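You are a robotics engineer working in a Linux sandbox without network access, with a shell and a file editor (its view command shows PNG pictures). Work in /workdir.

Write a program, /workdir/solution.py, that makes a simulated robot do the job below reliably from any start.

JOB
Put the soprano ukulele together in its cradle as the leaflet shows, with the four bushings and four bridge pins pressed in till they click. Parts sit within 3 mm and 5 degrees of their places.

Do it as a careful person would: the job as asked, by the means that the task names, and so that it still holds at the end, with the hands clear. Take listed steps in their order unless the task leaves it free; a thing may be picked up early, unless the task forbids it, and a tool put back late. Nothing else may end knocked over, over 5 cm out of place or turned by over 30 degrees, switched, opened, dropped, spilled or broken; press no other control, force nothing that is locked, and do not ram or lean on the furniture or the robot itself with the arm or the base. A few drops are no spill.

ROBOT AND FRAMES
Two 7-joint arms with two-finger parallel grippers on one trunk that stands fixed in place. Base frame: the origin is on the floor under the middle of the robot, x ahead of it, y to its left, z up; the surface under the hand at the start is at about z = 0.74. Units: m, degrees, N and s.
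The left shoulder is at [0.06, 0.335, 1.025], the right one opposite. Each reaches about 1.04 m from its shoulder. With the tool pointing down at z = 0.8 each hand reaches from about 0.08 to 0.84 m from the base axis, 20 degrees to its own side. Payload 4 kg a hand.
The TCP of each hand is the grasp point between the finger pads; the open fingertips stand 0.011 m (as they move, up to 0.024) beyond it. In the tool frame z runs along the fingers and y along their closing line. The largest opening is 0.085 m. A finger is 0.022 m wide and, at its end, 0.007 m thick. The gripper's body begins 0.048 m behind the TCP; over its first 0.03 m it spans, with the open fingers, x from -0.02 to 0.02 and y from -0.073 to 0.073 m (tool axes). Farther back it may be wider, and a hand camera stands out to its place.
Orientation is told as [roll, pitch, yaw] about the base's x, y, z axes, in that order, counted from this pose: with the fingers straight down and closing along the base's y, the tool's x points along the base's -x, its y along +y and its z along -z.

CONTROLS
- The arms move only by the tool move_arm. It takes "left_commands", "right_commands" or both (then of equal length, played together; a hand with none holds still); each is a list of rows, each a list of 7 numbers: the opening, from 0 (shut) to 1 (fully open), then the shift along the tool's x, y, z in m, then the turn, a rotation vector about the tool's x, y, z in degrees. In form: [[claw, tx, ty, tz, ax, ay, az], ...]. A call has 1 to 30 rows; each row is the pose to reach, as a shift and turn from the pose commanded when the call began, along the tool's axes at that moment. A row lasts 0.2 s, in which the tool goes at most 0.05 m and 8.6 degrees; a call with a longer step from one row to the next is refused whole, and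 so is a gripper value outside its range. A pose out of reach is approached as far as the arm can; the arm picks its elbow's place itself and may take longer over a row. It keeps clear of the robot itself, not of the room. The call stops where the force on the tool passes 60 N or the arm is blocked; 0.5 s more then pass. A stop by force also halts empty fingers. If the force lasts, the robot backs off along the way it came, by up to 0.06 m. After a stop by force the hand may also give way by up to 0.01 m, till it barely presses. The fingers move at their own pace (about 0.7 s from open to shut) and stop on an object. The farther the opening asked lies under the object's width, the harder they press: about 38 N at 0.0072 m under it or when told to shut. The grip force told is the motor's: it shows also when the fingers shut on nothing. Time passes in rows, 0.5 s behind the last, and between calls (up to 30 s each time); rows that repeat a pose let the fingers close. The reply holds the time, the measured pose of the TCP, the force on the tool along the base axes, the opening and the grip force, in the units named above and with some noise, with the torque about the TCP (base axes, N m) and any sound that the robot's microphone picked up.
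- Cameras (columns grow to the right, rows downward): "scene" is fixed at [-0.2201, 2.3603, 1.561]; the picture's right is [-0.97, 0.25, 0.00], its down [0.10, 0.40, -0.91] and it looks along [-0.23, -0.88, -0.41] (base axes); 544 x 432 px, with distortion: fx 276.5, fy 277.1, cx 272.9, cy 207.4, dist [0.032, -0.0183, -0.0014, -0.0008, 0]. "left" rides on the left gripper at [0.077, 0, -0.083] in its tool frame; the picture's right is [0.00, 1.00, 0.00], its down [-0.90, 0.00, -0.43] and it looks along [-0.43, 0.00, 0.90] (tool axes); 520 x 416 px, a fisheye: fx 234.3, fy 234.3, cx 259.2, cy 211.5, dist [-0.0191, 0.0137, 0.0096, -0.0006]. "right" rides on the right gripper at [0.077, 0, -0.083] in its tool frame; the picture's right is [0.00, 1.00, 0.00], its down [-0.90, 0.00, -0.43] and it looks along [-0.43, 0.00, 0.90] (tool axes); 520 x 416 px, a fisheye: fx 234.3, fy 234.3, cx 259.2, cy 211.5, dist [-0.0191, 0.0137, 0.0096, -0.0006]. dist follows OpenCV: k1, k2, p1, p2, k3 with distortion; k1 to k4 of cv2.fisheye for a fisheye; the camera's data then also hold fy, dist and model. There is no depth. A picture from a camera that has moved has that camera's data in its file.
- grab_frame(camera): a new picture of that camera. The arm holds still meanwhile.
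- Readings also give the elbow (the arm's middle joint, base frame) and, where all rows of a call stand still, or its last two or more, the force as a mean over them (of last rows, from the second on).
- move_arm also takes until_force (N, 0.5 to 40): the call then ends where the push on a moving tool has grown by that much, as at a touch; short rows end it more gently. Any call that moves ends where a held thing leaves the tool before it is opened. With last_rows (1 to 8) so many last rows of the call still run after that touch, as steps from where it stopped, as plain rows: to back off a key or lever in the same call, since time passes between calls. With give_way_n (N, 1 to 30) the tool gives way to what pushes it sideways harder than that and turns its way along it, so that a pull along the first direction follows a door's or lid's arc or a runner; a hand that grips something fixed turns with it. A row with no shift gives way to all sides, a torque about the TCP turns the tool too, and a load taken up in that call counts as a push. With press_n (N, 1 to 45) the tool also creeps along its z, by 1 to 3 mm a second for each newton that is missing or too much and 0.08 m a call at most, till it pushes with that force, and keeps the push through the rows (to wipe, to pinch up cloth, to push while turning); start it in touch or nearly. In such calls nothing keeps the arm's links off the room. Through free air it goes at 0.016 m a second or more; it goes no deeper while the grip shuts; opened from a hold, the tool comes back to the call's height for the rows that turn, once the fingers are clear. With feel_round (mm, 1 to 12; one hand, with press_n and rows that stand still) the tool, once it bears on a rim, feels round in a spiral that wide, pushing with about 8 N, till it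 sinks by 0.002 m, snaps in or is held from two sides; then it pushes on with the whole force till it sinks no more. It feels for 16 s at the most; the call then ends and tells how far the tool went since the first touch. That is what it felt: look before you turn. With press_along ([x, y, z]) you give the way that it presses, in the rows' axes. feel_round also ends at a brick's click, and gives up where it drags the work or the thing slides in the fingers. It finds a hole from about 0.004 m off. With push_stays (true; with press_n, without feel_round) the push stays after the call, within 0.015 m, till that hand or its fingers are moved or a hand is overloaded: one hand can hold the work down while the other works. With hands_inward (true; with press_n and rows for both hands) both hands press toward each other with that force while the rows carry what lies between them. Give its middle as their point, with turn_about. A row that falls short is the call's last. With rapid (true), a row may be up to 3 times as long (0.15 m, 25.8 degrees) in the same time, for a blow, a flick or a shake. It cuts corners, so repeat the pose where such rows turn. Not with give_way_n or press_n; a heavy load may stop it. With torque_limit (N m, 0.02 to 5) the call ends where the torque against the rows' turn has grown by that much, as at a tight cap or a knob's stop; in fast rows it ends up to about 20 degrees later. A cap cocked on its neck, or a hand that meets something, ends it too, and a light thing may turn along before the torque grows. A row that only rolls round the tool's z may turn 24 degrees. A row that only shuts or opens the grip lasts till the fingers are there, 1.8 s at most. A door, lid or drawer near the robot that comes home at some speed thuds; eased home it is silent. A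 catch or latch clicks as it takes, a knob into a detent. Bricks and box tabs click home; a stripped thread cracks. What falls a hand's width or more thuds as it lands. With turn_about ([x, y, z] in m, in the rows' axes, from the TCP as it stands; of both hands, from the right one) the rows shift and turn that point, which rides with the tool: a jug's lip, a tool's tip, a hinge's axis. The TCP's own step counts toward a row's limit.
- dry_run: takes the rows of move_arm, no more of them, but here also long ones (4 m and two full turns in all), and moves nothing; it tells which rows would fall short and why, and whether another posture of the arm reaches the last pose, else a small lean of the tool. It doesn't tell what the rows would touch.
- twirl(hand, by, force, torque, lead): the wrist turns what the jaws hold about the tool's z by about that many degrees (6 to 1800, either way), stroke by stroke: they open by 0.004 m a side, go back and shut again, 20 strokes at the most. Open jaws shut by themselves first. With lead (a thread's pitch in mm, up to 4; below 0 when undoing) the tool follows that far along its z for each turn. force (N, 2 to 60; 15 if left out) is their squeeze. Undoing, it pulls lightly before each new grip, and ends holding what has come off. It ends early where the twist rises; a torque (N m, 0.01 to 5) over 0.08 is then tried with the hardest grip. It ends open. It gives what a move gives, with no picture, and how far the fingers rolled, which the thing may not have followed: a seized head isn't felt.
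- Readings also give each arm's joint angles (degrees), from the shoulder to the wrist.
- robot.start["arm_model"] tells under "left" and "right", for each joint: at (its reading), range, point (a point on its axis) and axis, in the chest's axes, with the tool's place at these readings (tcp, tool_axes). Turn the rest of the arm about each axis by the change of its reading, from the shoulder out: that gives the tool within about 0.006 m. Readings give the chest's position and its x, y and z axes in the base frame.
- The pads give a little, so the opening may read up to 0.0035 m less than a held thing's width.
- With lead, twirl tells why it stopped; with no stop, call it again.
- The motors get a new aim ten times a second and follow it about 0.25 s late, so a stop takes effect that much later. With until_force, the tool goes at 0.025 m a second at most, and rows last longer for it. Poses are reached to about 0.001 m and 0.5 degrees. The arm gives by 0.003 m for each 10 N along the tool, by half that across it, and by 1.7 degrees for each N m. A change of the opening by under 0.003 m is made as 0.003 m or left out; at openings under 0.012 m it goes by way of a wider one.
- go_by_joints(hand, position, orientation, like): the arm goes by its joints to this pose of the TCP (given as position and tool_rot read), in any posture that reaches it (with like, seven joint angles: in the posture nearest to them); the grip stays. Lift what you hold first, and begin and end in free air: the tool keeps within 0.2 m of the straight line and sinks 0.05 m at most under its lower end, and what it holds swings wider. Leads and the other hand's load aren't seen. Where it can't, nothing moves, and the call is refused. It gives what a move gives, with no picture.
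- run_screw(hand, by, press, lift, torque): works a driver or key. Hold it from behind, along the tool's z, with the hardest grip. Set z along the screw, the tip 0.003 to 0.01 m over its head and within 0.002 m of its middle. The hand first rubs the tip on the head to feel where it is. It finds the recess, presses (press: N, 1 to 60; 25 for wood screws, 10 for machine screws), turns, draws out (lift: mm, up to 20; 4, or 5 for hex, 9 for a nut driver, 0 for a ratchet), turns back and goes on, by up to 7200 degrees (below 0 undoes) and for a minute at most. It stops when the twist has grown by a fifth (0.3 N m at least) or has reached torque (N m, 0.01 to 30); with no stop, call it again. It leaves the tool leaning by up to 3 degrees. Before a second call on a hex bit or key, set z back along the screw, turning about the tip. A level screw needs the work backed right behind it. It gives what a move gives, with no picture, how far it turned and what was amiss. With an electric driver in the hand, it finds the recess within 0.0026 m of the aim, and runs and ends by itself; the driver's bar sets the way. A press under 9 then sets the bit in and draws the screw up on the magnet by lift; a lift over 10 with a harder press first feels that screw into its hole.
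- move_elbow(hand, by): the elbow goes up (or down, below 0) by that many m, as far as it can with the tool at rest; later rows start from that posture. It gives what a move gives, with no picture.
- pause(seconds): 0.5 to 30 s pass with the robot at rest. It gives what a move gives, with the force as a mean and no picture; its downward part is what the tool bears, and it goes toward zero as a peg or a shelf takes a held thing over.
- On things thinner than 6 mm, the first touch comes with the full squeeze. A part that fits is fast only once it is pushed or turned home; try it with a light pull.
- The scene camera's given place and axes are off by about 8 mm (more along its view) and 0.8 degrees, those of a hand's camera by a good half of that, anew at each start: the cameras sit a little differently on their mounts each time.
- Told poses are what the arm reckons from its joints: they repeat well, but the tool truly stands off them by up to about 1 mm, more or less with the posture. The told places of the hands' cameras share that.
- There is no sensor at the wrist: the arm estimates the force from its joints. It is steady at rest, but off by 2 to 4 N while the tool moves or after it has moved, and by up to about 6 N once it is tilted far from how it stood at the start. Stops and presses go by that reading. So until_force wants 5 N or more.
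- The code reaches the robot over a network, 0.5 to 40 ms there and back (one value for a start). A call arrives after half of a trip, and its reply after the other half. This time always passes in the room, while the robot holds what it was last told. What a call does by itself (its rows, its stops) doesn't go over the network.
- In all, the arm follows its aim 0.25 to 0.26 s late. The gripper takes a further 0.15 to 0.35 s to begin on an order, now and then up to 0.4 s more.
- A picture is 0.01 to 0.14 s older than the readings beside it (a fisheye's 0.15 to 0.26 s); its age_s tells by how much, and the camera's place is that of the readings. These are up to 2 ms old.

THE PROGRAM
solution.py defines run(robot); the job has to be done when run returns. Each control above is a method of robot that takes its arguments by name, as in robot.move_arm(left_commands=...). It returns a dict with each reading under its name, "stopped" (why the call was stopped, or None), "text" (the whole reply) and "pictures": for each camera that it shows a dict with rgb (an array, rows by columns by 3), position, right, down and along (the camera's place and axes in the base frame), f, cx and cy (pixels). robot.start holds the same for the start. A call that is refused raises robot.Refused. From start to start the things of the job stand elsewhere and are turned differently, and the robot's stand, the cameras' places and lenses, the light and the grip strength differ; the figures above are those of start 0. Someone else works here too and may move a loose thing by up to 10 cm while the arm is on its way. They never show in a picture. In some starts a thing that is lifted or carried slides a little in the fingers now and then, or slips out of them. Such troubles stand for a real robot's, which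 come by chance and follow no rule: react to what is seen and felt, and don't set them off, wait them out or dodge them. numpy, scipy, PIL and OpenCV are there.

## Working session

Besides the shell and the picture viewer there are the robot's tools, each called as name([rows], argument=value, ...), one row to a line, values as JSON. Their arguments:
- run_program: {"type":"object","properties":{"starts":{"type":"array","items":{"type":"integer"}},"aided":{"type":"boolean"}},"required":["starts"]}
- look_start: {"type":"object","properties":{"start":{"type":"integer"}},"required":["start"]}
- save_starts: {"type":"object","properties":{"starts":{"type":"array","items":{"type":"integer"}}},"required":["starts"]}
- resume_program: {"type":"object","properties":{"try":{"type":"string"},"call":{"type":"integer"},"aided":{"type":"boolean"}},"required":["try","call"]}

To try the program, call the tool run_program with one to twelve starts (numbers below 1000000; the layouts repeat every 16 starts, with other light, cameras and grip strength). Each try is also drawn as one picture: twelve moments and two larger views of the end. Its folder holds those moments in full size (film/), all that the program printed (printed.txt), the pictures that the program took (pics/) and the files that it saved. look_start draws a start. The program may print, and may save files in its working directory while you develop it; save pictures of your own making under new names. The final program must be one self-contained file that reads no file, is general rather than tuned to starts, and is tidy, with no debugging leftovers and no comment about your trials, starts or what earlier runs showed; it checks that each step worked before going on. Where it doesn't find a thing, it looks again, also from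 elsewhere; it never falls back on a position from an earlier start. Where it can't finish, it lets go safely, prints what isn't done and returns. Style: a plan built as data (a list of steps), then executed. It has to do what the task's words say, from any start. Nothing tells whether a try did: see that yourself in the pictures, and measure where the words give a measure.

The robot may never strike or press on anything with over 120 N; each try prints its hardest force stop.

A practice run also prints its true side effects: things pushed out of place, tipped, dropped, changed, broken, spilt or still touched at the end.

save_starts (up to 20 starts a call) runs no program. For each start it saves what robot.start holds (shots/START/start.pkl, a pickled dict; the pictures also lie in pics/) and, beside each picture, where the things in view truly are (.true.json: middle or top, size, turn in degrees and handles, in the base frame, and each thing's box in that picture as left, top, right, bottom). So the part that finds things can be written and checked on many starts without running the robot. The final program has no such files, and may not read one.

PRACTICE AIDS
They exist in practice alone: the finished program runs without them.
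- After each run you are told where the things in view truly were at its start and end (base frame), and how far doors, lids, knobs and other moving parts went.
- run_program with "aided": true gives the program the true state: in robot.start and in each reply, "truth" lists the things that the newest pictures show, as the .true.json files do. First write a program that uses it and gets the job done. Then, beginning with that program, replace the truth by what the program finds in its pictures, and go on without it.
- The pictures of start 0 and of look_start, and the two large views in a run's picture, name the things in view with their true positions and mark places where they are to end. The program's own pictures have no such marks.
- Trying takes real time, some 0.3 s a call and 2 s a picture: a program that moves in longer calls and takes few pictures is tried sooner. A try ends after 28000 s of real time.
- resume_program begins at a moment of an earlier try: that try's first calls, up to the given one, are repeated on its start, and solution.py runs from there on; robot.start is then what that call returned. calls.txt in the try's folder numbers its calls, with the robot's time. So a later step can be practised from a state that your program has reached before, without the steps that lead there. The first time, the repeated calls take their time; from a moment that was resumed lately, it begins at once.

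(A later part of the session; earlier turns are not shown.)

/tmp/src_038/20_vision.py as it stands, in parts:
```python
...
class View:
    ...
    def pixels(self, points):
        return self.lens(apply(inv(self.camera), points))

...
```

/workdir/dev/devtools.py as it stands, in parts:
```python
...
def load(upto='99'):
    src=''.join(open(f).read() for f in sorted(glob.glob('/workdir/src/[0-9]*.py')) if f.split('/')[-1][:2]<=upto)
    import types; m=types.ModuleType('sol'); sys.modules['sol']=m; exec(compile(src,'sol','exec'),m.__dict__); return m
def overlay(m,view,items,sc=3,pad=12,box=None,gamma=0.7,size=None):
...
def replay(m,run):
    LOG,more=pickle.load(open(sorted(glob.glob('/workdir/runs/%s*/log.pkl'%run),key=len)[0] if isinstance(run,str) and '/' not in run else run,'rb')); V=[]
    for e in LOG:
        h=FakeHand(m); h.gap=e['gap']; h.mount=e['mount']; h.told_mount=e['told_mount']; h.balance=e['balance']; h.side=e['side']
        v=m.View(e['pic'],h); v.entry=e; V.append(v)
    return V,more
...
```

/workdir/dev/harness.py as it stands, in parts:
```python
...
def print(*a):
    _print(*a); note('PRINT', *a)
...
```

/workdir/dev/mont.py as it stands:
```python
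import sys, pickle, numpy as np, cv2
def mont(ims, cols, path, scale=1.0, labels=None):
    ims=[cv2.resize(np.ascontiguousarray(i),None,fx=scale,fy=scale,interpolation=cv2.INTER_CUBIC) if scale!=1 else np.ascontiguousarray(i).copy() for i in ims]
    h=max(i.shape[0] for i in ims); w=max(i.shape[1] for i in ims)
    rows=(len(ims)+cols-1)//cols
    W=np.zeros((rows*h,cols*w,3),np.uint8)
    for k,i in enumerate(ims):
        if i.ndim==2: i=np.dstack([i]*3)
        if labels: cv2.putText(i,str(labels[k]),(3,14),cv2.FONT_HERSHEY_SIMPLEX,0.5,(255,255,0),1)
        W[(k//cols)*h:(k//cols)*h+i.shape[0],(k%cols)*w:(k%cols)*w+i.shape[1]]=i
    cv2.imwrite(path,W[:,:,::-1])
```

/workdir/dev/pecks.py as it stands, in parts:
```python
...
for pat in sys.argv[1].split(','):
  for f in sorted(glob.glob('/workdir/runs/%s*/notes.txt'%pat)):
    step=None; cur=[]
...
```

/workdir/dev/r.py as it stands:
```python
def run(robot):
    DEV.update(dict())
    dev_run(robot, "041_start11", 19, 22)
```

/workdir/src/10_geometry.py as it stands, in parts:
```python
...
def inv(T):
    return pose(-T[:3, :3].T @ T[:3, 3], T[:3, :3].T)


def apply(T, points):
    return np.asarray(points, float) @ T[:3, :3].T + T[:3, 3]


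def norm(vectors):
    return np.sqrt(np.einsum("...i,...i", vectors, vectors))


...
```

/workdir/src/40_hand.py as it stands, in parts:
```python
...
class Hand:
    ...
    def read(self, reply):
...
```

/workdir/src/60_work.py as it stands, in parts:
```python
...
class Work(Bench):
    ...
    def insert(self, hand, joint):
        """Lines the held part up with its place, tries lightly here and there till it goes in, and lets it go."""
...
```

run_program(starts=[0,1,2,3,4,6,8,9,12,13], aided=true)

```text
start 0: the program ran to its end; ended at 923 s after 454 calls; force stops 0; side effects: none; picture: runs/043_start0/film.png
truly, at the start (base frame, m): ukulele neck middle [0.64, -0.124, 0.77], turned -175.0 degrees; fretboard middle [0.735, 0.12, 0.765], turned -90.0 degrees; bone nut middle [0.725, -0.365, 0.766], turned -90.0 degrees; bridge middle [0.72, 0.3, 0.765], turned -90.0 degrees; bone saddle middle [0.56, 0.26, 0.766], turned -90.0 degrees; tuner bushing middle [0.53, -0.33, 0.764], turned -90.0 degrees; tuner bushing middle [0.56, -0.375, 0.764], turned -90.0 degrees; tuner bushing middle [0.59, -0.33, 0.764], turned -90.0 degrees; tuner bushing middle [0.62, -0.375, 0.764], turned -90.0 degrees; soprano ukulele body middle [0.583, 0.105, 0.784], turned -90.0 degrees; ukulele workboard middle [0.635, -0.03, 0.767], turned -90.0 degrees
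truly, at the end (base frame, m): ukulele neck middle [0.583, -0.141, 0.794], turned -90.0 degrees; fretboard middle [0.693, 0.081, 0.769], turned -88.0 degrees; bone nut middle [0.725, -0.365, 0.766], turned -90.0 degrees; bridge middle [0.72, 0.3, 0.765], turned -90.0 degrees; bone saddle middle [0.56, 0.26, 0.766], turned -90.0 degrees; bridge pin middle [0.533, 0.374, 0.743], turned -163.0 degrees; bridge pin middle [0.466, 0.342, 0.743], turned 66.0 degrees; bridge pin middle [0.46, 0.261, 0.743], turned 117.0 degrees; bridge pin middle [0.663, 0.323, 0.756], turned 159.0 degrees; tuner bushing middle [0.53, -0.33, 0.764], turned -90.0 degrees; tuner bushing middle [0.56, -0.375, 0.764], turned -90.0 degrees; tuner bushing middle [0.59, -0.33, 0.764], turned -90.0 degrees; tuner bushing middle [0.62, -0.375, 0.764], turned -90.0 degrees; yellow plug middle [0.385, 0.613, 0.747], turned 168.0 degrees; blue plug middle [0.415, 0.613, 0.747], turned 31.0 degrees; blue plug middle [0.455, 0.613, 0.747], turned 170.0 degrees
The fretboard: DROPPED.
Could not fit the fretboard: no fretboard is in sight.
Could not fit the fretboard: no fretboard is in sight.

start 1: the program ran to its end; ended at 2062 s after 1025 calls; force stops 0; side effects: none; picture: runs/043_start1/film.png
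truly, at the start (base frame, m): ukulele neck middle [0.778, -0.226, 0.779], turned -90.0 degrees; fretboard middle [0.785, 0.07, 0.765], turned -90.0 degrees; bone nut middle [0.775, -0.415, 0.766], turned -90.0 degrees; bridge middle [0.77, 0.25, 0.765], turned -90.0 degrees; bone saddle middle [0.61, 0.21, 0.766], turned -90.0 degrees; bridge pin middle [0.504, 0.289, 0.743], turned 54.0 degrees; bridge pin middle [0.51, 0.244, 0.743], turned 180.0 degrees; bridge pin middle [0.612, 0.285, 0.756], turned 142.0 degrees; tuner bushing middle [0.58, -0.38, 0.764], turned -90.0 degrees; tuner bushing middle [0.61, -0.425, 0.764], turned -90.0 degrees; tuner bushing middle [0.64, -0.38, 0.764], turned -90.0 degrees; soprano ukulele body middle [0.633, 0.055, 0.784], turned -90.0 degrees; ukulele workboard middle [0.685, -0.08, 0.767], turned -90.0 degrees
truly, at the end (base frame, m): ukulele neck middle [0.633, -0.19, 0.794], turned -90.0 degrees; fretboard middle [0.732, 0.012, 0.755], turned -101.0 degrees; bone nut middle [0.775, -0.415, 0.766], turned -90.0 degrees; bridge middle [0.77, 0.25, 0.765], turned -90.0 degrees; bone saddle middle [0.61, 0.21, 0.766], turned -90.0 degrees; bridge pin middle [0.504, 0.289, 0.743], turned 54.0 degrees; bridge pin middle [0.51, 0.244, 0.743], turned 180.0 degrees; bridge pin middle [0.613, 0.285, 0.756], turned 78.0 degrees; bridge pin middle [0.644, 0.288, 0.756], turned -15.0 degrees; tuner bushing middle [0.58, -0.38, 0.764], turned -90.0 degrees; tuner bushing middle [0.61, -0.425, 0.764], turned -90.0 degrees; tuner bushing middle [0.64, -0.38, 0.764], turned -90.0 degrees; tuner bushing middle [0.67, -0.425, 0.764], turned -90.0 degrees; yellow lead middle [0.415, 0.668, 0.743]; red lead middle [0.345, 0.667, 0.743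]; blue lead middle [0.485, 0.667, 0.743]
The neck: DROPPED.
The fretboard: DROPPED.
The fretboard: there is no room for the fingers beside it.
The fretboard: there is no room for the fingers beside it.
The fretboard: there is no room for the fingers beside it.
The fretboard: there is no room for the fingers beside it.
The fretboard: there is no room for the fingers beside it.
The fretboard: there is no room for the fingers beside it.
The fretboard: there is no room for the fingers beside it.
The fretboard: there is no room for the fingers beside it.
The fretboard: there is no room for the fingers beside it.
Could not fit the fretboard: it went wrong every time.
The fretboard: there is no room for the fingers beside it.
The fretboard: there is no room for the fingers beside it.
The fretboard: there is no room for the fingers beside it.
The fretboard: there is no room for the fingers beside it.
The fretboard: there is no room for the fingers beside it.
The fretboard: there is no room for the fingers beside it.
The fretboard: there is no room for the fingers beside it.
The fretboard: there is no room for the fingers beside it.
The fretboard: there is no room for the fingers beside it.
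The fretboard: there is no room for the fingers beside it.
Could not fit the fretboard: it went wrong every time.

start 2: the program ran to its end; ended at 925 s after 475 calls; force stops 0; side effects: none; picture: runs/043_start2/film.png
truly, at the start (base frame, m): ukulele neck middle [0.705, -0.191, 0.77], turned -1.0 degrees; fretboard middle [0.785, 0.121, 0.765], turned -90.0 degrees; bone nut middle [0.775, -0.365, 0.766], turned -90.0 degrees; bridge middle [0.77, 0.3, 0.765], turned -90.0 degrees; bone saddle middle [0.61, 0.26, 0.766], turned -90.0 degrees; bridge pin middle [0.512, 0.256, 0.743], turned -19.0 degrees; soprano ukulele body middle [0.633, 0.105, 0.784], turned -90.0 degrees
truly, at the end (base frame, m): ukulele neck middle [0.634, -0.14, 0.794], turned -90.0 degrees; fretboard middle [0.653, -0.012, 0.813], turned -89.0 degrees; bone nut middle [0.775, -0.365, 0.766], turned -90.0 degrees; bridge middle [0.77, 0.3, 0.765], turned -90.0 degrees; bone saddle middle [0.61, 0.26, 0.766], turned -90.0 degrees; bridge pin middle [0.512, 0.256, 0.743], turned -19.0 degrees; bridge pin middle [0.546, 0.241, 0.756], turned 123.0 degrees; bridge pin middle [0.561, 0.367, 0.743], turned 103.0 degrees; bridge pin middle [0.696, 0.295, 0.756], turned 143.0 degrees; tuner bushing middle [0.58, -0.33, 0.764], turned -90.0 degrees; tuner bushing middle [0.61, -0.375, 0.764], turned -90.0 degrees; tuner bushing middle [0.64, -0.33, 0.764], turned -90.0 degrees; tuner bushing middle [0.67, -0.375, 0.764], turned -90.0 degrees; yellow plug middle [0.435, 0.613, 0.747], turned 168.0 degrees; blue plug middle [0.465, 0.613, 0.747], turned 31.0 degrees; blue plug middle [0.505, 0.613, 0.747], turned 170.0 degrees
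The neck: DROPPED.
The fretboard: DROPPED.
Could not fit the fretboard: no fretboard is in sight.
Could not fit the fretboard: no fretboard is in sight.

start 3: the program ran to its end; ended at 2213 s after 1176 calls; force stops 0; side effects: none; picture: runs/043_start3/film.png
truly, at the start (base frame, m): ukulele neck middle [0.728, -0.175, 0.779], turned -90.0 degrees; fretboard middle [0.735, 0.121, 0.765], turned -90.0 degrees; bone nut middle [0.725, -0.365, 0.766], turned -90.0 degrees; bridge middle [0.72, 0.3, 0.765], turned -90.0 degrees; bone saddle middle [0.56, 0.26, 0.766], turned -90.0 degrees; tuner bushing middle [0.53, -0.33, 0.764], turned -90.0 degrees; tuner bushing middle [0.56, -0.375, 0.764], turned -90.0 degrees; soprano ukulele body middle [0.583, 0.105, 0.784], turned -90.0 degrees
truly, at the end (base frame, m): ukulele neck middle [0.583, -0.14, 0.794], turned -90.0 degrees; fretboard middle [0.583, -0.078, 0.81], turned -90.0 degrees; bone nut middle [0.583, -0.187, 0.81], turned -90.0 degrees; bridge middle [0.583, 0.168, 0.812], turned -90.0 degrees; bone saddle middle [0.547, 0.236, 0.754], turned 78.0 degrees; bridge pin middle [0.565, 0.363, 0.743], turned -65.0 degrees; bridge pin middle [0.583, 0.4, 0.743], turned 62.0 degrees; bridge pin middle [0.455, 0.364, 0.743], turned 66.0 degrees; bridge pin middle [0.65, 0.346, 0.756], turned 56.0 degrees; tuner bushing middle [0.53, -0.33, 0.764], turned -90.0 degrees; tuner bushing middle [0.56, -0.375, 0.764], turned -90.0 degrees; tuner bushing middle [0.59, -0.33, 0.764], turned -90.0 degrees; tuner bushing middle [0.62, -0.375, 0.764], turned -90.0 degrees; blue plug middle [0.414, 0.613, 0.747], turned 20.0 degrees; yellow plug middle [0.384, 0.613, 0.747], turned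 164.0 degrees; blue plug middle [0.454, 0.613, 0.747], turned 168.0 degrees
The neck: DROPPED.
The fretboard: DROPPED.
The nut: DROPPED.
The bridge: DROPPED.
The bridge: it cannot be got at.
The saddle: DROPPED.
The saddle: there is no room for the fingers beside it.
The saddle: there is no room for the fingers beside it.
The saddle: what the fingers closed on is not as wide as it.
The saddle: it is not where it was seen.
The saddle: there is no room for the fingers beside it.
The saddle: there is no room for the fingers beside it.
The saddle: what the fingers closed on is not as wide as it.
The saddle: what the fingers closed on is not as wide as it.
The saddle: what the fingers closed on is not as wide as it.
Could not fit the saddle: it went wrong every time.
The saddle: what the fingers closed on is not as wide as it.
The saddle: something is in the way of the fingers.
The saddle: what the fingers closed on is not as wide as it.
The saddle: it is not where it was seen.
The saddle: there is no room for the fingers beside it.
The saddle: what the fingers closed on is not as wide as it.
The saddle: what the fingers closed on is not as wide as it.
The saddle: it is not where it was seen.
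The saddle: what the fingers closed on is not as wide as it.
The saddle: what the fingers closed on is not as wide as it.
Could not fit the saddle: it went wrong every time.

start 4: the program ran to its end; ended at 2887 s after 1570 calls; force stops 0; side effects: none; picture: runs/043_start4/film.png
truly, at the start (base frame, m): ukulele neck middle [0.728, -0.176, 0.779], turned -90.0 degrees; fretboard middle [0.735, 0.12, 0.765], turned -90.0 degrees; bone nut middle [0.725, -0.365, 0.766], turned -90.0 degrees; bridge middle [0.72, 0.3, 0.765], turned -90.0 degrees; bone saddle middle [0.56, 0.26, 0.766], turned -90.0 degrees; bridge pin middle [0.475, 0.353, 0.743], turned 153.0 degrees; bridge pin middle [0.467, 0.324, 0.743], turned -135.0 degrees; bridge pin middle [0.524, 0.397, 0.743], turned -168.0 degrees; tuner bushing middle [0.53, -0.33, 0.764], turned -90.0 degrees; tuner bushing middle [0.56, -0.375, 0.764], turned -90.0 degrees; tuner bushing middle [0.59, -0.33, 0.764], turned -90.0 degrees; tuner bushing middle [0.62, -0.375, 0.764], turned -90.0 degrees; soprano ukulele body middle [0.583, 0.105, 0.784], turned -90.0 degrees; ukulele workboard middle [0.635, -0.03, 0.767], turned -90.0 degrees
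truly, at the end (base frame, m): ukulele neck middle [0.584, -0.14, 0.794], turned -90.0 degrees; fretboard middle [0.583, -0.078, 0.81], turned -90.0 degrees; bone nut middle [0.584, -0.186, 0.81], turned 90.0 degrees; bridge middle [0.583, 0.169, 0.812], turned -90.0 degrees; bone saddle middle [0.563, 0.228, 0.77], turned -71.0 degrees; bridge pin middle [0.475, 0.353, 0.743], turned 153.0 degrees; bridge pin middle [0.467, 0.324, 0.743], turned -135.0 degrees; bridge pin middle [0.524, 0.397, 0.743], turned -168.0 degrees; bridge pin middle [0.622, 0.367, 0.743], turned 51.0 degrees; tuner bushing middle [0.53, -0.33, 0.764], turned -90.0 degrees; tuner bushing middle [0.56, -0.375, 0.764], turned -90.0 degrees; tuner bushing middle [0.59, -0.33, 0.764], turned -90.0 degrees; tuner bushing middle [0.62, -0.375, 0.764], turned -90.0 degrees; blue plug middle [0.415, 0.613, 0.747], turned 31.0 degrees; yellow plug middle [0.383, 0.613, 0.747], turned 158.0 degrees; blue plug middle [0.455, 0.613, 0.747], turned 170.0 degrees
The neck: DROPPED.
The neck: it does not go in.
The neck: it slipped out of the fingers.
The neck: it does not go in.
The neck: it slipped out of the fingers.
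The neck: it does not go in.
The fretboard: DROPPED.
The nut: DROPPED.
The nut: it is not where it was seen.
The bridge: DROPPED.
The bridge: it slipped out of the fingers.
The bridge: there is no room for the fingers beside it.
The bridge: it slipped out of the fingers.
The saddle: DROPPED.
The saddle: the fingers closed on nothing.
The saddle: there is no room for the fingers beside it.
The saddle: there is no room for the fingers beside it.
The saddle: the fingers closed on nothing.
The saddle: there is no room for the fingers beside it.
The saddle: it is not where it was seen.
The saddle: there is no room for the fingers beside it.
The saddle: there is no room for the fingers beside it.
The saddle: there is no room for the fingers beside it.
Could not fit the saddle: it went wrong every time.
The saddle: what the fingers closed on is not as wide as it.
The saddle: it is not where it was seen.
The saddle: it is not where it was seen.
The saddle: what the fingers closed on is not as wide as it.
The saddle: what the fingers closed on is not as wide as it.
The saddle: what the fingers closed on is not as wide as it.
The saddle: what the fingers closed on is not as wide as it.
The saddle: what the fingers closed on is not as wide as it.
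The saddle: what the fingers closed on is not as wide as it.
The saddle: what the fingers closed on is not as wide as it.
Could not fit the saddle: it went wrong every time.

start 6: the program ran to its end; ended at 922 s after 473 calls; force stops 0; side effects: none; picture: runs/043_start6/film.png
truly, at the start (base frame, m): ukulele neck middle [0.728, -0.225, 0.779], turned -90.0 degrees; fretboard middle [0.735, 0.071, 0.765], turned -90.0 degrees; bone nut middle [0.725, -0.415, 0.766], turned -90.0 degrees; bridge middle [0.72, 0.25, 0.765], turned -90.0 degrees; bone saddle middle [0.56, 0.21, 0.766], turned -90.0 degrees; bridge pin middle [0.463, 0.205, 0.743], turned 139.0 degrees; bridge pin middle [0.444, 0.234, 0.743], turned -148.0 degrees; tuner bushing middle [0.53, -0.38, 0.764], turned -90.0 degrees; tuner bushing middle [0.56, -0.425, 0.764], turned -90.0 degrees; tuner bushing middle [0.59, -0.38, 0.764], turned -90.0 degrees; tuner bushing middle [0.62, -0.425, 0.764], turned -90.0 degrees; soprano ukulele body middle [0.583, 0.055, 0.784], turned -90.0 degrees; ukulele workboard middle [0.635, -0.08, 0.767], turned -90.0 degrees
truly, at the end (base frame, m): ukulele neck middle [0.583, -0.19, 0.794], turned -90.0 degrees; fretboard middle [0.539, -0.121, 0.789], turned -89.0 degrees; bone nut middle [0.725, -0.415, 0.766], turned -90.0 degrees; bridge middle [0.72, 0.25, 0.765], turned -90.0 degrees; bone saddle middle [0.56, 0.21, 0.766], turned -90.0 degrees; bridge pin middle [0.463, 0.205, 0.743], turned 139.0 degrees; bridge pin middle [0.61, 0.314, 0.743], turned 109.0 degrees; bridge pin middle [0.444, 0.234, 0.743], turned -148.0 degrees; bridge pin middle [0.605, 0.217, 0.756], turned 26.0 degrees; tuner bushing middle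 [0.53, -0.38, 0.764], turned -90.0 degrees; tuner bushing middle [0.56, -0.425, 0.764], turned -90.0 degrees; tuner bushing middle [0.59, -0.38, 0.764], turned -90.0 degrees; tuner bushing middle [0.62, -0.425, 0.764], turned -90.0 degrees; blue plug middle [0.415, 0.563, 0.747], turned 31.0 degrees; yellow plug middle [0.385, 0.563, 0.747], turned 168.0 degrees; blue plug middle [0.455, 0.563, 0.747], turned 170.0 degrees
The neck: DROPPED.
The fretboard: DROPPED.
Could not fit the fretboard: no fretboard is in sight.
Could not fit the fretboard: no fretboard is in sight.

start 8: the program ran to its end; ended at 359 s after 219 calls; force stops 0; side effects: none; picture: runs/043_start8/film.png
truly, at the start (base frame, m): ukulele neck middle [0.778, -0.125, 0.779], turned -90.0 degrees; fretboard middle [0.785, 0.171, 0.765], turned -90.0 degrees; bone nut middle [0.775, -0.315, 0.766], turned -90.0 degrees; bridge middle [0.77, 0.35, 0.765], turned -90.0 degrees; bone saddle middle [0.61, 0.31, 0.766], turned -90.0 degrees; bridge pin middle [0.544, 0.433, 0.743], turned 89.0 degrees; bridge pin middle [0.529, 0.412, 0.743], turned 2.0 degrees; tuner bushing middle [0.58, -0.28, 0.764], turned -90.0 degrees; tuner bushing middle [0.61, -0.325, 0.764], turned -90.0 degrees; tuner bushing middle [0.64, -0.28, 0.764], turned -90.0 degrees; tuner bushing middle [0.67, -0.325, 0.764], turned -90.0 degrees; soprano ukulele body middle [0.633, 0.155, 0.784], turned -90.0 degrees; ukulele workboard middle [0.685, 0.02, 0.767], turned -90.0 degrees
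truly, at the end (base frame, m): ukulele neck middle [0.633, -0.089, 0.794], turned -90.0 degrees; fretboard middle [0.589, -0.026, 0.789], turned -91.0 degrees; bone nut middle [0.775, -0.315, 0.766], turned -90.0 degrees; bridge middle [0.77, 0.35, 0.765], turned -90.0 degrees; bone saddle middle [0.61, 0.31, 0.766], turned -90.0 degrees; bridge pin middle [0.491, 0.017, 0.743], turned 91.0 degrees; bridge pin middle [0.544, 0.433, 0.743], turned 89.0 degrees; bridge pin middle [0.529, 0.412, 0.743], turned 2.0 degrees; bridge pin middle [0.701, 0.404, 0.743], turned -26.0 degrees; tuner bushing middle [0.58, -0.28, 0.764], turned -90.0 degrees; tuner bushing middle [0.61, -0.325, 0.764], turned -90.0 degrees; tuner bushing middle [0.64, -0.28, 0.764], turned -90.0 degrees; tuner bushing middle [0.67, -0.325, 0.764], turned -90.0 degrees; yellow plug middle [0.395, 0.663, 0.747], turned 119.0 degrees; yellow plug middle [0.435, 0.663, 0.747], turned 168.0 degrees; red plug middle [0.365, 0.663, 0.747], turned 171.0 degrees
The neck: DROPPED.
The fretboard: DROPPED.
Could not fit the fretboard: the left hand did not get where it was sent.
Could not fit the fretboard: the left hand did not get where it was sent.

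start 9: the program ran to its end; ended at 1370 s after 700 calls; force stops 0; side effects: none; picture: runs/043_start9/film.png
truly, at the start (base frame, m): ukulele neck middle [0.728, -0.175, 0.779], turned -90.0 degrees; fretboard middle [0.735, 0.121, 0.765], turned -90.0 degrees; bone nut middle [0.725, -0.365, 0.766], turned -90.0 degrees; bridge middle [0.72, 0.3, 0.765], turned -90.0 degrees; bone saddle middle [0.56, 0.26, 0.766], turned -90.0 degrees; bridge pin middle [0.534, 0.368, 0.743], turned -48.0 degrees; bridge pin middle [0.468, 0.33, 0.743], turned 67.0 degrees; bridge pin middle [0.471, 0.384, 0.743], turned -129.0 degrees; tuner bushing middle [0.53, -0.33, 0.764], turned -90.0 degrees; tuner bushing middle [0.56, -0.375, 0.764], turned -90.0 degrees; tuner bushing middle [0.59, -0.33, 0.764], turned -90.0 degrees; tuner bushing middle [0.62, -0.375, 0.764], turned -90.0 degrees; soprano ukulele body middle [0.583, 0.105, 0.784], turned -90.0 degrees; ukulele workboard middle [0.635, -0.03, 0.767], turned -90.0 degrees
truly, at the end (base frame, m): ukulele neck middle [0.583, -0.14, 0.794], turned -90.0 degrees; fretboard middle [0.583, -0.078, 0.81], turned -90.0 degrees; bone nut middle [0.583, -0.187, 0.81], turned -91.0 degrees; bridge middle [0.583, 0.169, 0.812], turned -91.0 degrees; bone saddle middle [0.583, 0.162, 0.816], turned -91.0 degrees; bridge pin middle [0.534, 0.368, 0.743], turned -48.0 degrees; bridge pin middle [0.468, 0.33, 0.743], turned 67.0 degrees; bridge pin middle [0.471, 0.384, 0.743], turned -129.0 degrees; bridge pin middle [0.66, 0.285, 0.756], turned 88.0 degrees; tuner bushing middle [0.53, -0.33, 0.764], turned -90.0 degrees; tuner bushing middle [0.56, -0.375, 0.764], turned -90.0 degrees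; tuner bushing middle [0.59, -0.33, 0.764], turned -90.0 degrees; tuner bushing middle [0.62, -0.375, 0.764], turned -90.0 degrees; soprano ukulele body middle [0.583, 0.106, 0.784], turned -90.0 degrees; ukulele workboard middle [0.635, -0.03, 0.767], turned -90.0 degrees; teal t-shirt middle [0.608, -0.68, 0.772], its own corners (two of the hem, then the upper outer ends) [[0.529, -0.685, 0.741], [0.601, -0.676, 0.741], [0.658, -0.779, 0.741], [0.554, -0.604, 0.741]], the middle of its top edge [0.692, -0.703, 0.745], 20% lying open
The neck: DROPPED.
The fretboard: DROPPED.
The nut: DROPPED.
The bridge: DROPPED.
The bridge: there is no room for the fingers beside it.
The bridge: there is no room for the fingers beside it.
The bridge: there is no room for the fingers beside it.
The bridge: it is not where it was seen.
The bridge: there is no room for the fingers beside it.
The bridge: it is not where it was seen.
The bridge: it is not where it was seen.
The bridge: it is not where it was seen.
The bridge: it is not where it was seen.
Could not fit the bridge: it went wrong every time.
The bridge: there is no room for the fingers beside it.
The bridge: there is no room for the fingers beside it.
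The saddle: DROPPED.

start 12: the program ran to its end; ended at 370 s after 217 calls; force stops 0; side effects: none; picture: runs/043_start12/film.png
truly, at the start (base frame, m): ukulele neck middle [0.728, -0.076, 0.779], turned -90.0 degrees; fretboard middle [0.735, 0.22, 0.765], turned -90.0 degrees; bone nut middle [0.725, -0.265, 0.766], turned -90.0 degrees; bridge middle [0.72, 0.4, 0.765], turned -90.0 degrees; bone saddle middle [0.56, 0.36, 0.766], turned -90.0 degrees; bridge pin middle [0.491, 0.466, 0.743], turned 100.0 degrees; bridge pin middle [0.444, 0.431, 0.743], turned -139.0 degrees; bridge pin middle [0.493, 0.432, 0.756], turned 23.0 degrees; tuner bushing middle [0.53, -0.23, 0.764], turned -90.0 degrees; tuner bushing middle [0.56, -0.275, 0.764], turned -90.0 degrees; tuner bushing middle [0.59, -0.23, 0.764], turned -90.0 degrees; tuner bushing middle [0.62, -0.275, 0.764], turned -90.0 degrees; soprano ukulele body middle [0.583, 0.205, 0.784], turned -90.0 degrees; ukulele workboard middle [0.635, 0.07, 0.767], turned -90.0 degrees
truly, at the end (base frame, m): ukulele neck middle [0.583, -0.04, 0.794], turned -90.0 degrees; fretboard middle [0.677, 0.155, 0.755], turned -97.0 degrees; bone nut middle [0.725, -0.265, 0.766], turned -90.0 degrees; bridge middle [0.72, 0.4, 0.765], turned -90.0 degrees; bone saddle middle [0.56, 0.36, 0.766], turned -90.0 degrees; bridge pin middle [0.491, 0.466, 0.743], turned 100.0 degrees; bridge pin middle [0.444, 0.431, 0.743], turned -139.0 degrees; bridge pin middle [0.492, 0.433, 0.756], turned 88.0 degrees; bridge pin middle [0.619, 0.339, 0.756], turned 114.0 degrees; tuner bushing middle [0.53, -0.23, 0.764], turned -90.0 degrees; tuner bushing middle [0.56, -0.275, 0.764],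 turned -90.0 degrees; tuner bushing middle [0.59, -0.23, 0.764], turned -90.0 degrees; tuner bushing middle [0.62, -0.275, 0.764], turned -90.0 degrees; teal t-shirt middle [0.608, -0.581, 0.772], its own corners (two of the hem, then the upper outer ends) [[0.529, -0.585, 0.741], [0.601, -0.577, 0.741], [0.657, -0.679, 0.741], [0.553, -0.504, 0.741]], the middle of its top edge [0.692, -0.603, 0.745], 20% lying open; yellow plug middle [0.385, 0.713, 0.747], turned 168.0 degrees; blue plug middle [0.415, 0.713, 0.747], turned 31.0 degrees
The neck: DROPPED.
The fretboard: DROPPED.
The fretboard: there is no room for the fingers beside it.
The fretboard: there is no room for the fingers beside it.
Could not fit the fretboard: the left hand did not get where it was sent.
Could not fit the fretboard: the left hand did not get where it was sent.

start 13: the program ran to its end; ended at 1701 s after 728 calls; force stops 0; side effects: none; picture: runs/043_start13/film.png
truly, at the start (base frame, m): ukulele neck middle [0.778, -0.225, 0.779], turned -90.0 degrees; fretboard middle [0.785, 0.071, 0.765], turned -90.0 degrees; bone nut middle [0.775, -0.415, 0.766], turned -90.0 degrees; bridge middle [0.77, 0.25, 0.765], turned -90.0 degrees; bone saddle middle [0.61, 0.21, 0.766], turned -90.0 degrees; bridge pin middle [0.559, 0.307, 0.743], turned 84.0 degrees; bridge pin middle [0.556, 0.247, 0.756], turned 176.0 degrees; bridge pin middle [0.511, 0.179, 0.743], turned 128.0 degrees; tuner bushing middle [0.58, -0.38, 0.764], turned -90.0 degrees; tuner bushing middle [0.61, -0.425, 0.764], turned -90.0 degrees; tuner bushing middle [0.64, -0.38, 0.764], turned -90.0 degrees; tuner bushing middle [0.67, -0.425, 0.764], turned -90.0 degrees; soprano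 ukulele body middle [0.633, 0.055, 0.784], turned -90.0 degrees; ukulele workboard middle [0.685, -0.08, 0.767], turned -90.0 degrees
truly, at the end (base frame, m): ukulele neck middle [0.772, -0.222, 0.784], turned -91.0 degrees; fretboard middle [0.785, 0.071, 0.765], turned -90.0 degrees; bone nut middle [0.775, -0.415, 0.766], turned -90.0 degrees; bridge middle [0.77, 0.25, 0.765], turned -90.0 degrees; bone saddle middle [0.61, 0.21, 0.766], turned -90.0 degrees; bridge pin middle [0.559, 0.307, 0.743], turned 84.0 degrees; bridge pin middle [0.556, 0.246, 0.756], turned -120.0 degrees; bridge pin middle [0.511, 0.179, 0.743], turned 128.0 degrees; bridge pin middle [0.662, 0.318, 0.743], turned 177.0 degrees; tuner bushing middle [0.58, -0.38, 0.764], turned -90.0 degrees; tuner bushing middle [0.61, -0.425, 0.764], turned -90.0 degrees; tuner bushing middle [0.64, -0.38, 0.764], turned -90.0 degrees; tuner bushing middle [0.67, -0.425, 0.764], turned -90.0 degrees; yellow plug middle [0.395, 0.563, 0.747], turned 119.0 degrees; yellow plug middle [0.435, 0.563, 0.747], turned 168.0 degrees; red plug middle [0.365, 0.563, 0.747], turned 171.0 degrees
truly, parts that move: care kit box inner wall turns from 90 (shut) to 0 (open) degrees: 0 at the start, 0 to 0 on the way, 0 at the end; care kit box front wall turns from 90 (shut) to 0 (open) degrees: -0 at the start, -0 to -0 on the way, -0 at the end
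The neck: DROPPED.
The neck: it is not where it was seen.
Could not fit the neck: the right hand did not get where it was sent.
The neck: it is not where it was seen.
The neck: it is not where it was seen.
The neck: it is not where it was seen.
Could not fit the neck: the right hand did not get where it was sent.
```

```bash
cd /workdir; cat > dev/landed.py <<'E'
import sys,re,glob; sys.path.insert(0,'dev')
from devtools import *
m=load(); ims=[]; labs=[]; TN={'neck':'ukulele neck','nut':'bone nut','saddle':'bone saddle','bushing':'tuner bushing','pin':'bridge pin'}
kinds=sys.argv[2].split(',')
for f in sorted(glob.glob('runs/%s*/notes.txt'%sys.argv[1])):
    run=f.split('/')[1]; L=open(f).read().split('\n'); V=None
    for i,l in enumerate(L):
        g=re.search(r'The (\w+): (DROPPED|it slipped)',l)
        if not g or g.group(1) not in kinds: continue
        s=next((x for x in L[i:] if 'SEARCH' in x),None)
        if not s: continue
        if V is None: V,more=replay(m,run); B=more['body']
        n=int(re.search(r'#(\d+)',s).group(1)); name=TN.get(g.group(1),g.group(1))
        tr=[(k,t) for k in (n-1,n) for t in V[k].entry['truth'] if t['name']==name]
        if not tr: print(run,g.group(1),'not in view'); continue
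        c=np.array(tr[0][1]['centre'])*1000; k=min(tr,key=lambda kt:np.linalg.norm(V[kt[0]].pixels(c)-V[kt[0]].centre))[0]
        r=150 if g.group(1) in('neck','fretboard') else 55; p=V[k].pixels(c).astype(int); p=np.clip(p,r,(519-r,415-r))
        ims.append(overlay(m,V[k],[],size=392,box=(p[0]-r,p[1]-r,p[0]+r,p[1]+r))); labs.append(run[9:]+' '+g.group(1))
        print(run,g.group(1),'#%d'%k,'from',re.search(r'TROUBLE \[([^\]]*)',L[i+1]).group(1).split()[:3],'to',m.apply(m.inv(B),c).round(),tr[0][1]['yaw']+90,tr[0][1]['tilt'],'|',re.search(r'SEARCH (.*) truth',s).group(1))
mont(ims,4,'v/a.png',labels=labs)
E
python3 dev/landed.py 043 fretboard,neck | cut -c1-200
```

```text
043_start0 fretboard #25 from ['69.86', '-19.31', '34.42'] to [110.  19. -39.] 2.0 8 | []
043_start1 neck #19 from ['93.45', '-187.28', '50.59'] to [ 145. -236.  -28.] -1.0 0 | ['neck [ 145. -236.  -29.] yaw -1 sure 1.00']
043_start1 fretboard #30 from ['34.65', '-48.36', '38.18'] to [ 99.   0. -52.] -11.0 0 | ['fretboard [100.   0. -52.] yaw -12 sure 0.42']
043_start12 neck #19 from ['44.1', '-169.85', '71.69'] to [  58. -205.  -28.] 0.0 9 | ['neck [  57. -204.  -28.] yaw 0 sure 0.32']
043_start12 fretboard #29 from ['37.01', '-51.67', '38.66'] to [ 94.  -6. -52.] -7.0 0 | ['fretboard [ 96.  -6. -53.] yaw -7 sure 0.43']
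043_start13 neck #19 from ['83.34', '-184.51', '59.59'] to [ 139. -233.  -23.] -1.0 28 | []
043_start2 neck #19 from ['44.48', '-168.23', '70.09'] to [  70. -189.  -37.] 88.0 4 | ['neck [  69. -189.  -38.] yaw 88 sure 0.43']
043_start2 fretboard #29 from ['-31.31', '-114.69', '45.7'] to [ 20. -74.   6.] 1.0 8 | []
043_start3 neck #19 from ['85.16', '-182.01', '56.39'] to [ 145. -236.  -28.] 0.0 0 | ['neck [ 145. -236.  -29.] yaw -0 sure 1.00']
043_start3 fretboard #31 from ['-13.47', '-101.69', '46.76'] to [ 44. -48.   3.] 0.0 0 | []
043_start4 neck #19 from ['44.11', '-168.65', '69.69'] to [  97. -220.  -31.] 0.0 17 | []
043_start4 neck #52 from ['-60.2', '-170.83', '56.09'] to [-102. -193.  -40.] -3.0 14 | []
043_start4 neck #70 from ['-69.5', '-171.31', '54.99'] to [-122. -195.  -48.] -1.0 10 | []
043_start4 fretboard #97 from ['4.72', '-83.76', '40.76'] to [ 50. -41.   2.] 0.0 0 | []
043_start6 neck #19 from ['45.18', '-167.93', '70.99'] to [  84. -213.  -38.] 0.0 4 | ['neck [  84. -213.  -38.] yaw -0 sure 0.51']
043_start6 fretboard #29 from ['-46.34', '-133.34', '49.83'] to [ -44. -132.  -19.] 1.0 20 | []
043_start8 neck #20 from ['92.12', '-191.', '50.59'] to [ 143. -237.  -28.] 0.0 0 | ['neck [ 143. -237.  -29.] yaw 0 sure 1.00']
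043_start8 fretboard #30 from ['-46.74', '-133.58', '47.2'] to [ -43. -137.  -18.] -1.0 19 | []
043_start9 neck #19 from ['84.61', '-182.11', '57.69'] to [ 145. -235.  -28.] 0.0 0 | ['neck [ 144. -237.  -28.] yaw -0 sure 1.00']
043_start9 fretboard #29 from ['-12.54', '-101.02', '44.65'] to [ 27. -65.   3.] 0.0 0 | []
```

```bash
cd /workdir; wc -l src/*.py; ls runs | tail -5; cat dev/go.sh dev/build.sh; cat dev/harness.py; cat dev/r_drop.py
```

```text
   85 src/10_geometry.py
  307 src/20_vision.py
  129 src/30_shapes.py
  199 src/33_kit.py
  171 src/35_search.py
  246 src/40_hand.py
  152 src/50_bench.py
  536 src/60_work.py
   54 src/90_run.py
 1879 total
043_start3
043_start4
043_start6
043_start8
043_start9
#!/bin/bash
# usage: go.sh [run first [last [DEV]]]
cd /workdir
if [ -z "$1" ]; then printf 'def run(robot):\n    dev_run(robot)\n' > dev/r.py
else R=$(ls -d runs/$1* | head -1); [ -d runs/$1 ] && R=runs/$1; R=$(basename $R)
printf 'def run(robot):\n    DEV.update(%s)\n    dev_run(robot, "%s", %d, %d)\n' "${4:-dict()}" $R $2 ${3:-99} > dev/r.py
python3 -c "import pickle;print('$R', 'call', pickle.load(open('runs/$R/state_%02d.pkl'%$2,'rb'))['call'])"; fi
dev/build.sh 90 dev/harness.py dev/r.py
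#!/bin/bash
# usage: build.sh upto extra...
cd /workdir; up=$1; shift
files=$(ls src/[0-9]*.py | awk -v u=$up '{n=substr($0,5,2); if (n<=u) print}')
cat $files "$@" > solution.py; python3 -m py_compile solution.py && wc -l solution.py


# ---- dev harness
import pickle as _pk, time as _tm, traceback as _tb, sys as _sys, io as _io
np.set_printoptions(precision=2, suppress=True, linewidth=200)
LOG = []; DEV = {}; _NOTES = open('notes.txt', 'w'); _R = {}; _TRACE = open('trace.txt', 'w')
def _fmt(a):
    if isinstance(a, (float, np.floating)): return '%.2f' % a
    return str(a)
def note(*a):
    a = list(a)
    for i, x in enumerate(a):
        if isinstance(x, Fit):
            G = a[i + 1]; axes = a[i + 2] if len(a) > i + 2 else G
            a = a[:i] + [as_six(inv(axes) @ x.pose @ inv(G) @ axes), x.scores, '#%d' % (len(LOG) - 1)]
            LOG[-1].setdefault('fits', []).append((a[0], a[1], x.pose, G)); break
    r = _R.get('r')
    _NOTES.write('%4d %6.1f ' % (r.n if r else 0, r.t if r else 0) + ' '.join(map(_fmt, a)) + '\n'); _NOTES.flush()
_print = print
def print(*a):
    _print(*a); note('PRINT', *a)
def _logged_look(self):
    g = self.robot.grab_frame(camera=self.side)
    view = View(g['pictures'][self.side], self)
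    self.tool = view.tool
    view.entry = dict(side=self.side, pic=g['pictures'][self.side], gap=self.gap, truth=g.get('truth'), mount=self.mount, told_mount=self.told_mount, balance=self.balance, t=self.reply.get('t'), n=len(LOG))
    LOG.append(view.entry)
    return view
Hand.look = _logged_look
def dump(**more):
    _pk.dump((LOG, more), open('log.pkl', 'wb'))
def truth(reply, name):
    return [(t['centre'], t['yaw'], t['tilt']) for t in reply.get('truth') or [] if name in t['name']]
class _Counting:
    """wraps the robot: counts calls, notes sounds and stops"""
    def __init__(s, robot): s._r = robot; s.n = 0; s.t = 0; s.start = robot.start; s.Refused = robot.Refused; _R['r'] = s
    def __getattr__(s, k):
        f = getattr(s._r, k)
        def g(*a, **kw):
            r = f(*a, **kw); s.n += 1; s.t = r.get('t', s.t)
            ex = [l[:230] for l in r['text'].split('\n') if not l.startswith(('left_', 'right_', 'chest', 't:')) and 'joints allow' not in l and 'changed by as much' not in l and k != 'grab_frame']
            if ex: note('   >', *ex)
            side = 'left' if 'left_commands' in kw or kw.get('hand') == 'left' else 'right'
            if k != 'grab_frame':
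                rows = kw.get(side + '_commands', [[0]])
                _TRACE.write('%4d %6.1f %s %s rows %d open %.1f %s | pos %s rot %s gap %.1f grip %.0f F %s elb %.0f j %s\n' % (s.n, s.t, k[:5], side[0], len(rows), rows[-1][0] * 85,
                    {a: b for a, b in kw.items() if a in ('until_force', 'press_n')} or '', np.array(r[side + '_position']) * 1000, np.array(r[side + '_tool_rot']),
                    r[side + '_finger_gap'] * 1000, r[side + '_grip_force'], np.array(r[side + '_ft_force']), r[side + '_elbow'][2] * 1000, np.round(r[side + '_joint angles']).astype(int))); _TRACE.flush()
            return r
        return g
def _kinds(): return {k.name: k for k in KINDS + [BODIES]} | {k.name + str(k.forms.index(k)): k for k in TOPPLED}
def _kname(k): return k.name + (str(k.forms.index(k)) if k.righted else '')
def save_state(b, plan, name):
    P = lambda p: (_kname(p.kind), p.pose, p.fitted)
    d = dict(board=b.board, body=b.body.pose if b.body else None, parts=[P(p) for p in b.parts], call=_R['r'].n,
             joints={s[0]: b.parts.index(s[2].part) for s in plan if s[1] is Work.assemble and s[2].part in b.parts},
             hands={k: {a: v for a, v in h.__dict__.items() if a not in ('robot', 'reply', 'first_view', 'arm', 'load')} | {'arm': h.arm.__dict__} for k, h in b.hands.items()})
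    _pk.dump(d, open('state_%s.pkl' % name, 'wb'))
def load_state(robot, plan, path):
    d = _pk.load(open(path, 'rb')); b = Work.__new__(Work); K = _kinds()
    b.board = d['board']; b.body = None if d['body'] is None else Part(BODIES, d['body'], True); b.doubts = []; b.views = []; b.done = []; b.failed = []
    b.parts = [Part(K[n], T, f) for n, T, f in d['parts']]; b.hands = {}; robot.n = d['call']
    for s in plan:
        if s[0] in d['joints']: s[2].part = b.parts[d['joints'][s[0]]]; b.done += [s[2]] * s[2].part.fitted
    r = robot.pause(seconds=0.5)
    for k, hd in d['hands'].items():
        h = Hand.__new__(Hand); h.__dict__.update(hd); h.arm = Arm.__new__(Arm); h.arm.__dict__.update(hd['arm']); h.robot = robot; h.load = h.held = None; h.read(r); b.hands[k] = h
    return b
_follow = Hand.follow
def _dropping_follow(self, path, **options):
    todo = DEV.get('drop', {}).get(self.load.kind.name) if self.load and not options and DEV.get('inserting') and norm((path[-1] - path[0])[:2, 3]) > 60 else None
    frac = todo.pop(0) if todo else None
    if frac is None: return _follow(self, path, **options)
    k = min(max(int(frac * len(path)) - 2, 0), 26); path = (path + [path[-1]] * 4)[:k + 4]
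    rows = [[(self.opening if i < k else min(self.gap + 12, 85)) / 85, *(as_six(inv(self.aim) @ T) * [0.001, 0.001, 0.001, 1, 1, 1]).tolist()] for i, T in enumerate(path)]
    self.read(self.robot.move_arm(**{self.side + '_commands': rows})); self.aim = self.tool; self.load = None; self.opening = self.gap
    raise Lost('DROPPED')
Hand.follow = _dropping_follow
_insert = Work.insert
def _flagged_insert(self, *a):
    DEV['inserting'] = True
    try: return _insert(self, *a)
    finally: DEV['inserting'] = False
Work.insert = _flagged_insert
def _truths(name, entries, board):
    T = {}
    for e in entries:
        for t in e['truth'] or []:
            if t['name'].endswith(name): T[tuple(apply(inv(board), np.array(t['centre']) * 1000).round().astype(int).tolist())] = (round(t['yaw'] + 90), t['tilt'])
    return T
def _belief(w, p): return '%s %s yaw %.0f sure %.2f' % (_kname(p.kind), apply(inv(w.board), p.middle).round(), heading(p.pose[:, 0]), p.sureness)
_search = Work.search_near
def _noted_search(self, kind, point):
    n = len(self.parts); t0 = _tm.time(); _search(self, kind, point)
    note('SEARCH', [_belief(self, p) for p in self.parts[n:]], 'truth', _truths(kind.name, LOG[-2:], self.board), '#%d' % (len(LOG) - 1), 'real %.0f' % (_tm.time() - t0))
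Work.search_near = _noted_search
_stock = Work.take_stock
def _noted_stock(self, kinds=KINDS, zone=WORKSPACE):
    n = len(self.parts); k = len(self.views); _stock(self, kinds, zone)
    if len(kinds) == 1: note('STOCK', [_belief(self, p) for p in self.parts[n:]], 'truth', _truths(kinds[0].name, LOG[-k:], self.board), '#%d' % (len(LOG) - 1))
Work.take_stock = _noted_stock
_examine = Work.examine
def _noted_examine(self, hand, part):
    try: return _examine(self, hand, part)
    finally:
        T = _truths(part.kind.name, LOG[-2:], self.board); c = apply(inv(self.board), part.middle)
        if T and (part.sureness < 1 or part.kind.righted): note('BELIEF', _belief(self, part), 'truth', min(T.items(), key=lambda i: norm(np.array(i[0]) - c)), '#%d' % (len(LOG) - 1))
Work.examine = _noted_examine
def spoil(work, kind, turns, aside=True):
    """dev only: turns the next part of a kind over, by so many quarter turns, and forgets it"""
    hand = work.take_hand(kind.side); part = min(work.loose(kind), key=lambda p: work.awkwardness(hand, p))
    forms = kind.forms
    for k in range(turns):
        if len(forms) == 3: part.kind = replace(forms[2] if k == 0 else forms[1], righted=forms[1] if k == 0 else forms[2])
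        else: part.kind = forms[0].toppled(forms[0].shape, 6, 180); part.kind.righted = forms[1]
        grip = work.choose_grip(hand, part); work.take(hand, part, grip); work.turn_over(hand)
    if aside:
        grip = work.choose_grip(hand, part); work.take(hand, part, grip); work.lay_aside(hand)
    work.parts.remove(part); work.search_near(kind, part.middle)
def rel(A, B): return as_six(inv(A) @ B)
def dev_run(robot, resume=None, first=0, last=99):
    """resume: run folder whose state before step `first` is loaded"""
    robot = _Counting(robot); plan = make_plan(); t0 = _tm.time()
    work = load_state(robot, plan, '/workdir/runs/%s/state_%02d.pkl' % (resume, first)) if resume else Work(robot)
    try:
        for n, (what, action, *arguments) in enumerate(plan):
            if first <= n <= last and n not in DEV.get("skip", ()):
                if n >= 6: save_state(work, plan, '%02d' % n)
                note('==== step', n, what, 'real %.0f' % (_tm.time() - t0))
                if n in DEV.get('spoil', {}): spoil(work, arguments[0].kind, *DEV['spoil'][n])
                def traced(*a):
                    try: action(*a)
                    except Exception as e:
                        if not isinstance(e, Trouble): note(_tb.format_exc())
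                        raise
                if not attempt(work, what, traced, *arguments) and (not (DEV.get('drop') or DEV.get('spoil')) or n in (7, 8, 14)): break
                if action is Work.take_stock: note([(p.kind.name, rel(work.board, p.pose)[:3].round().tolist(), round(p.sureness, 2)) for p in work.parts if p.sureness < 1])
        save_state(work, plan, '%02d' % (min(last, len(plan) - 1) + 1))
    except Exception:
        note(_tb.format_exc()); _print('step', n, _tb.format_exc()[-120:])
    finally:
        dump(body=work.board)
    return work, plan
def run(robot):
    rng = np.random.default_rng(int(abs(sum(robot.start['left_position'])) * 1e4) + 1)
    DEV['drop'] = {k: [round(float(rng.uniform(0.15, 1.1)), 2)] for k in ('neck', 'fretboard', 'nut', 'bridge', 'saddle')}
    DEV['skip'] = (10, 11, 12, 13); note('DROPS', DEV['drop'])
    dev_run(robot, None, 0, 15)
```

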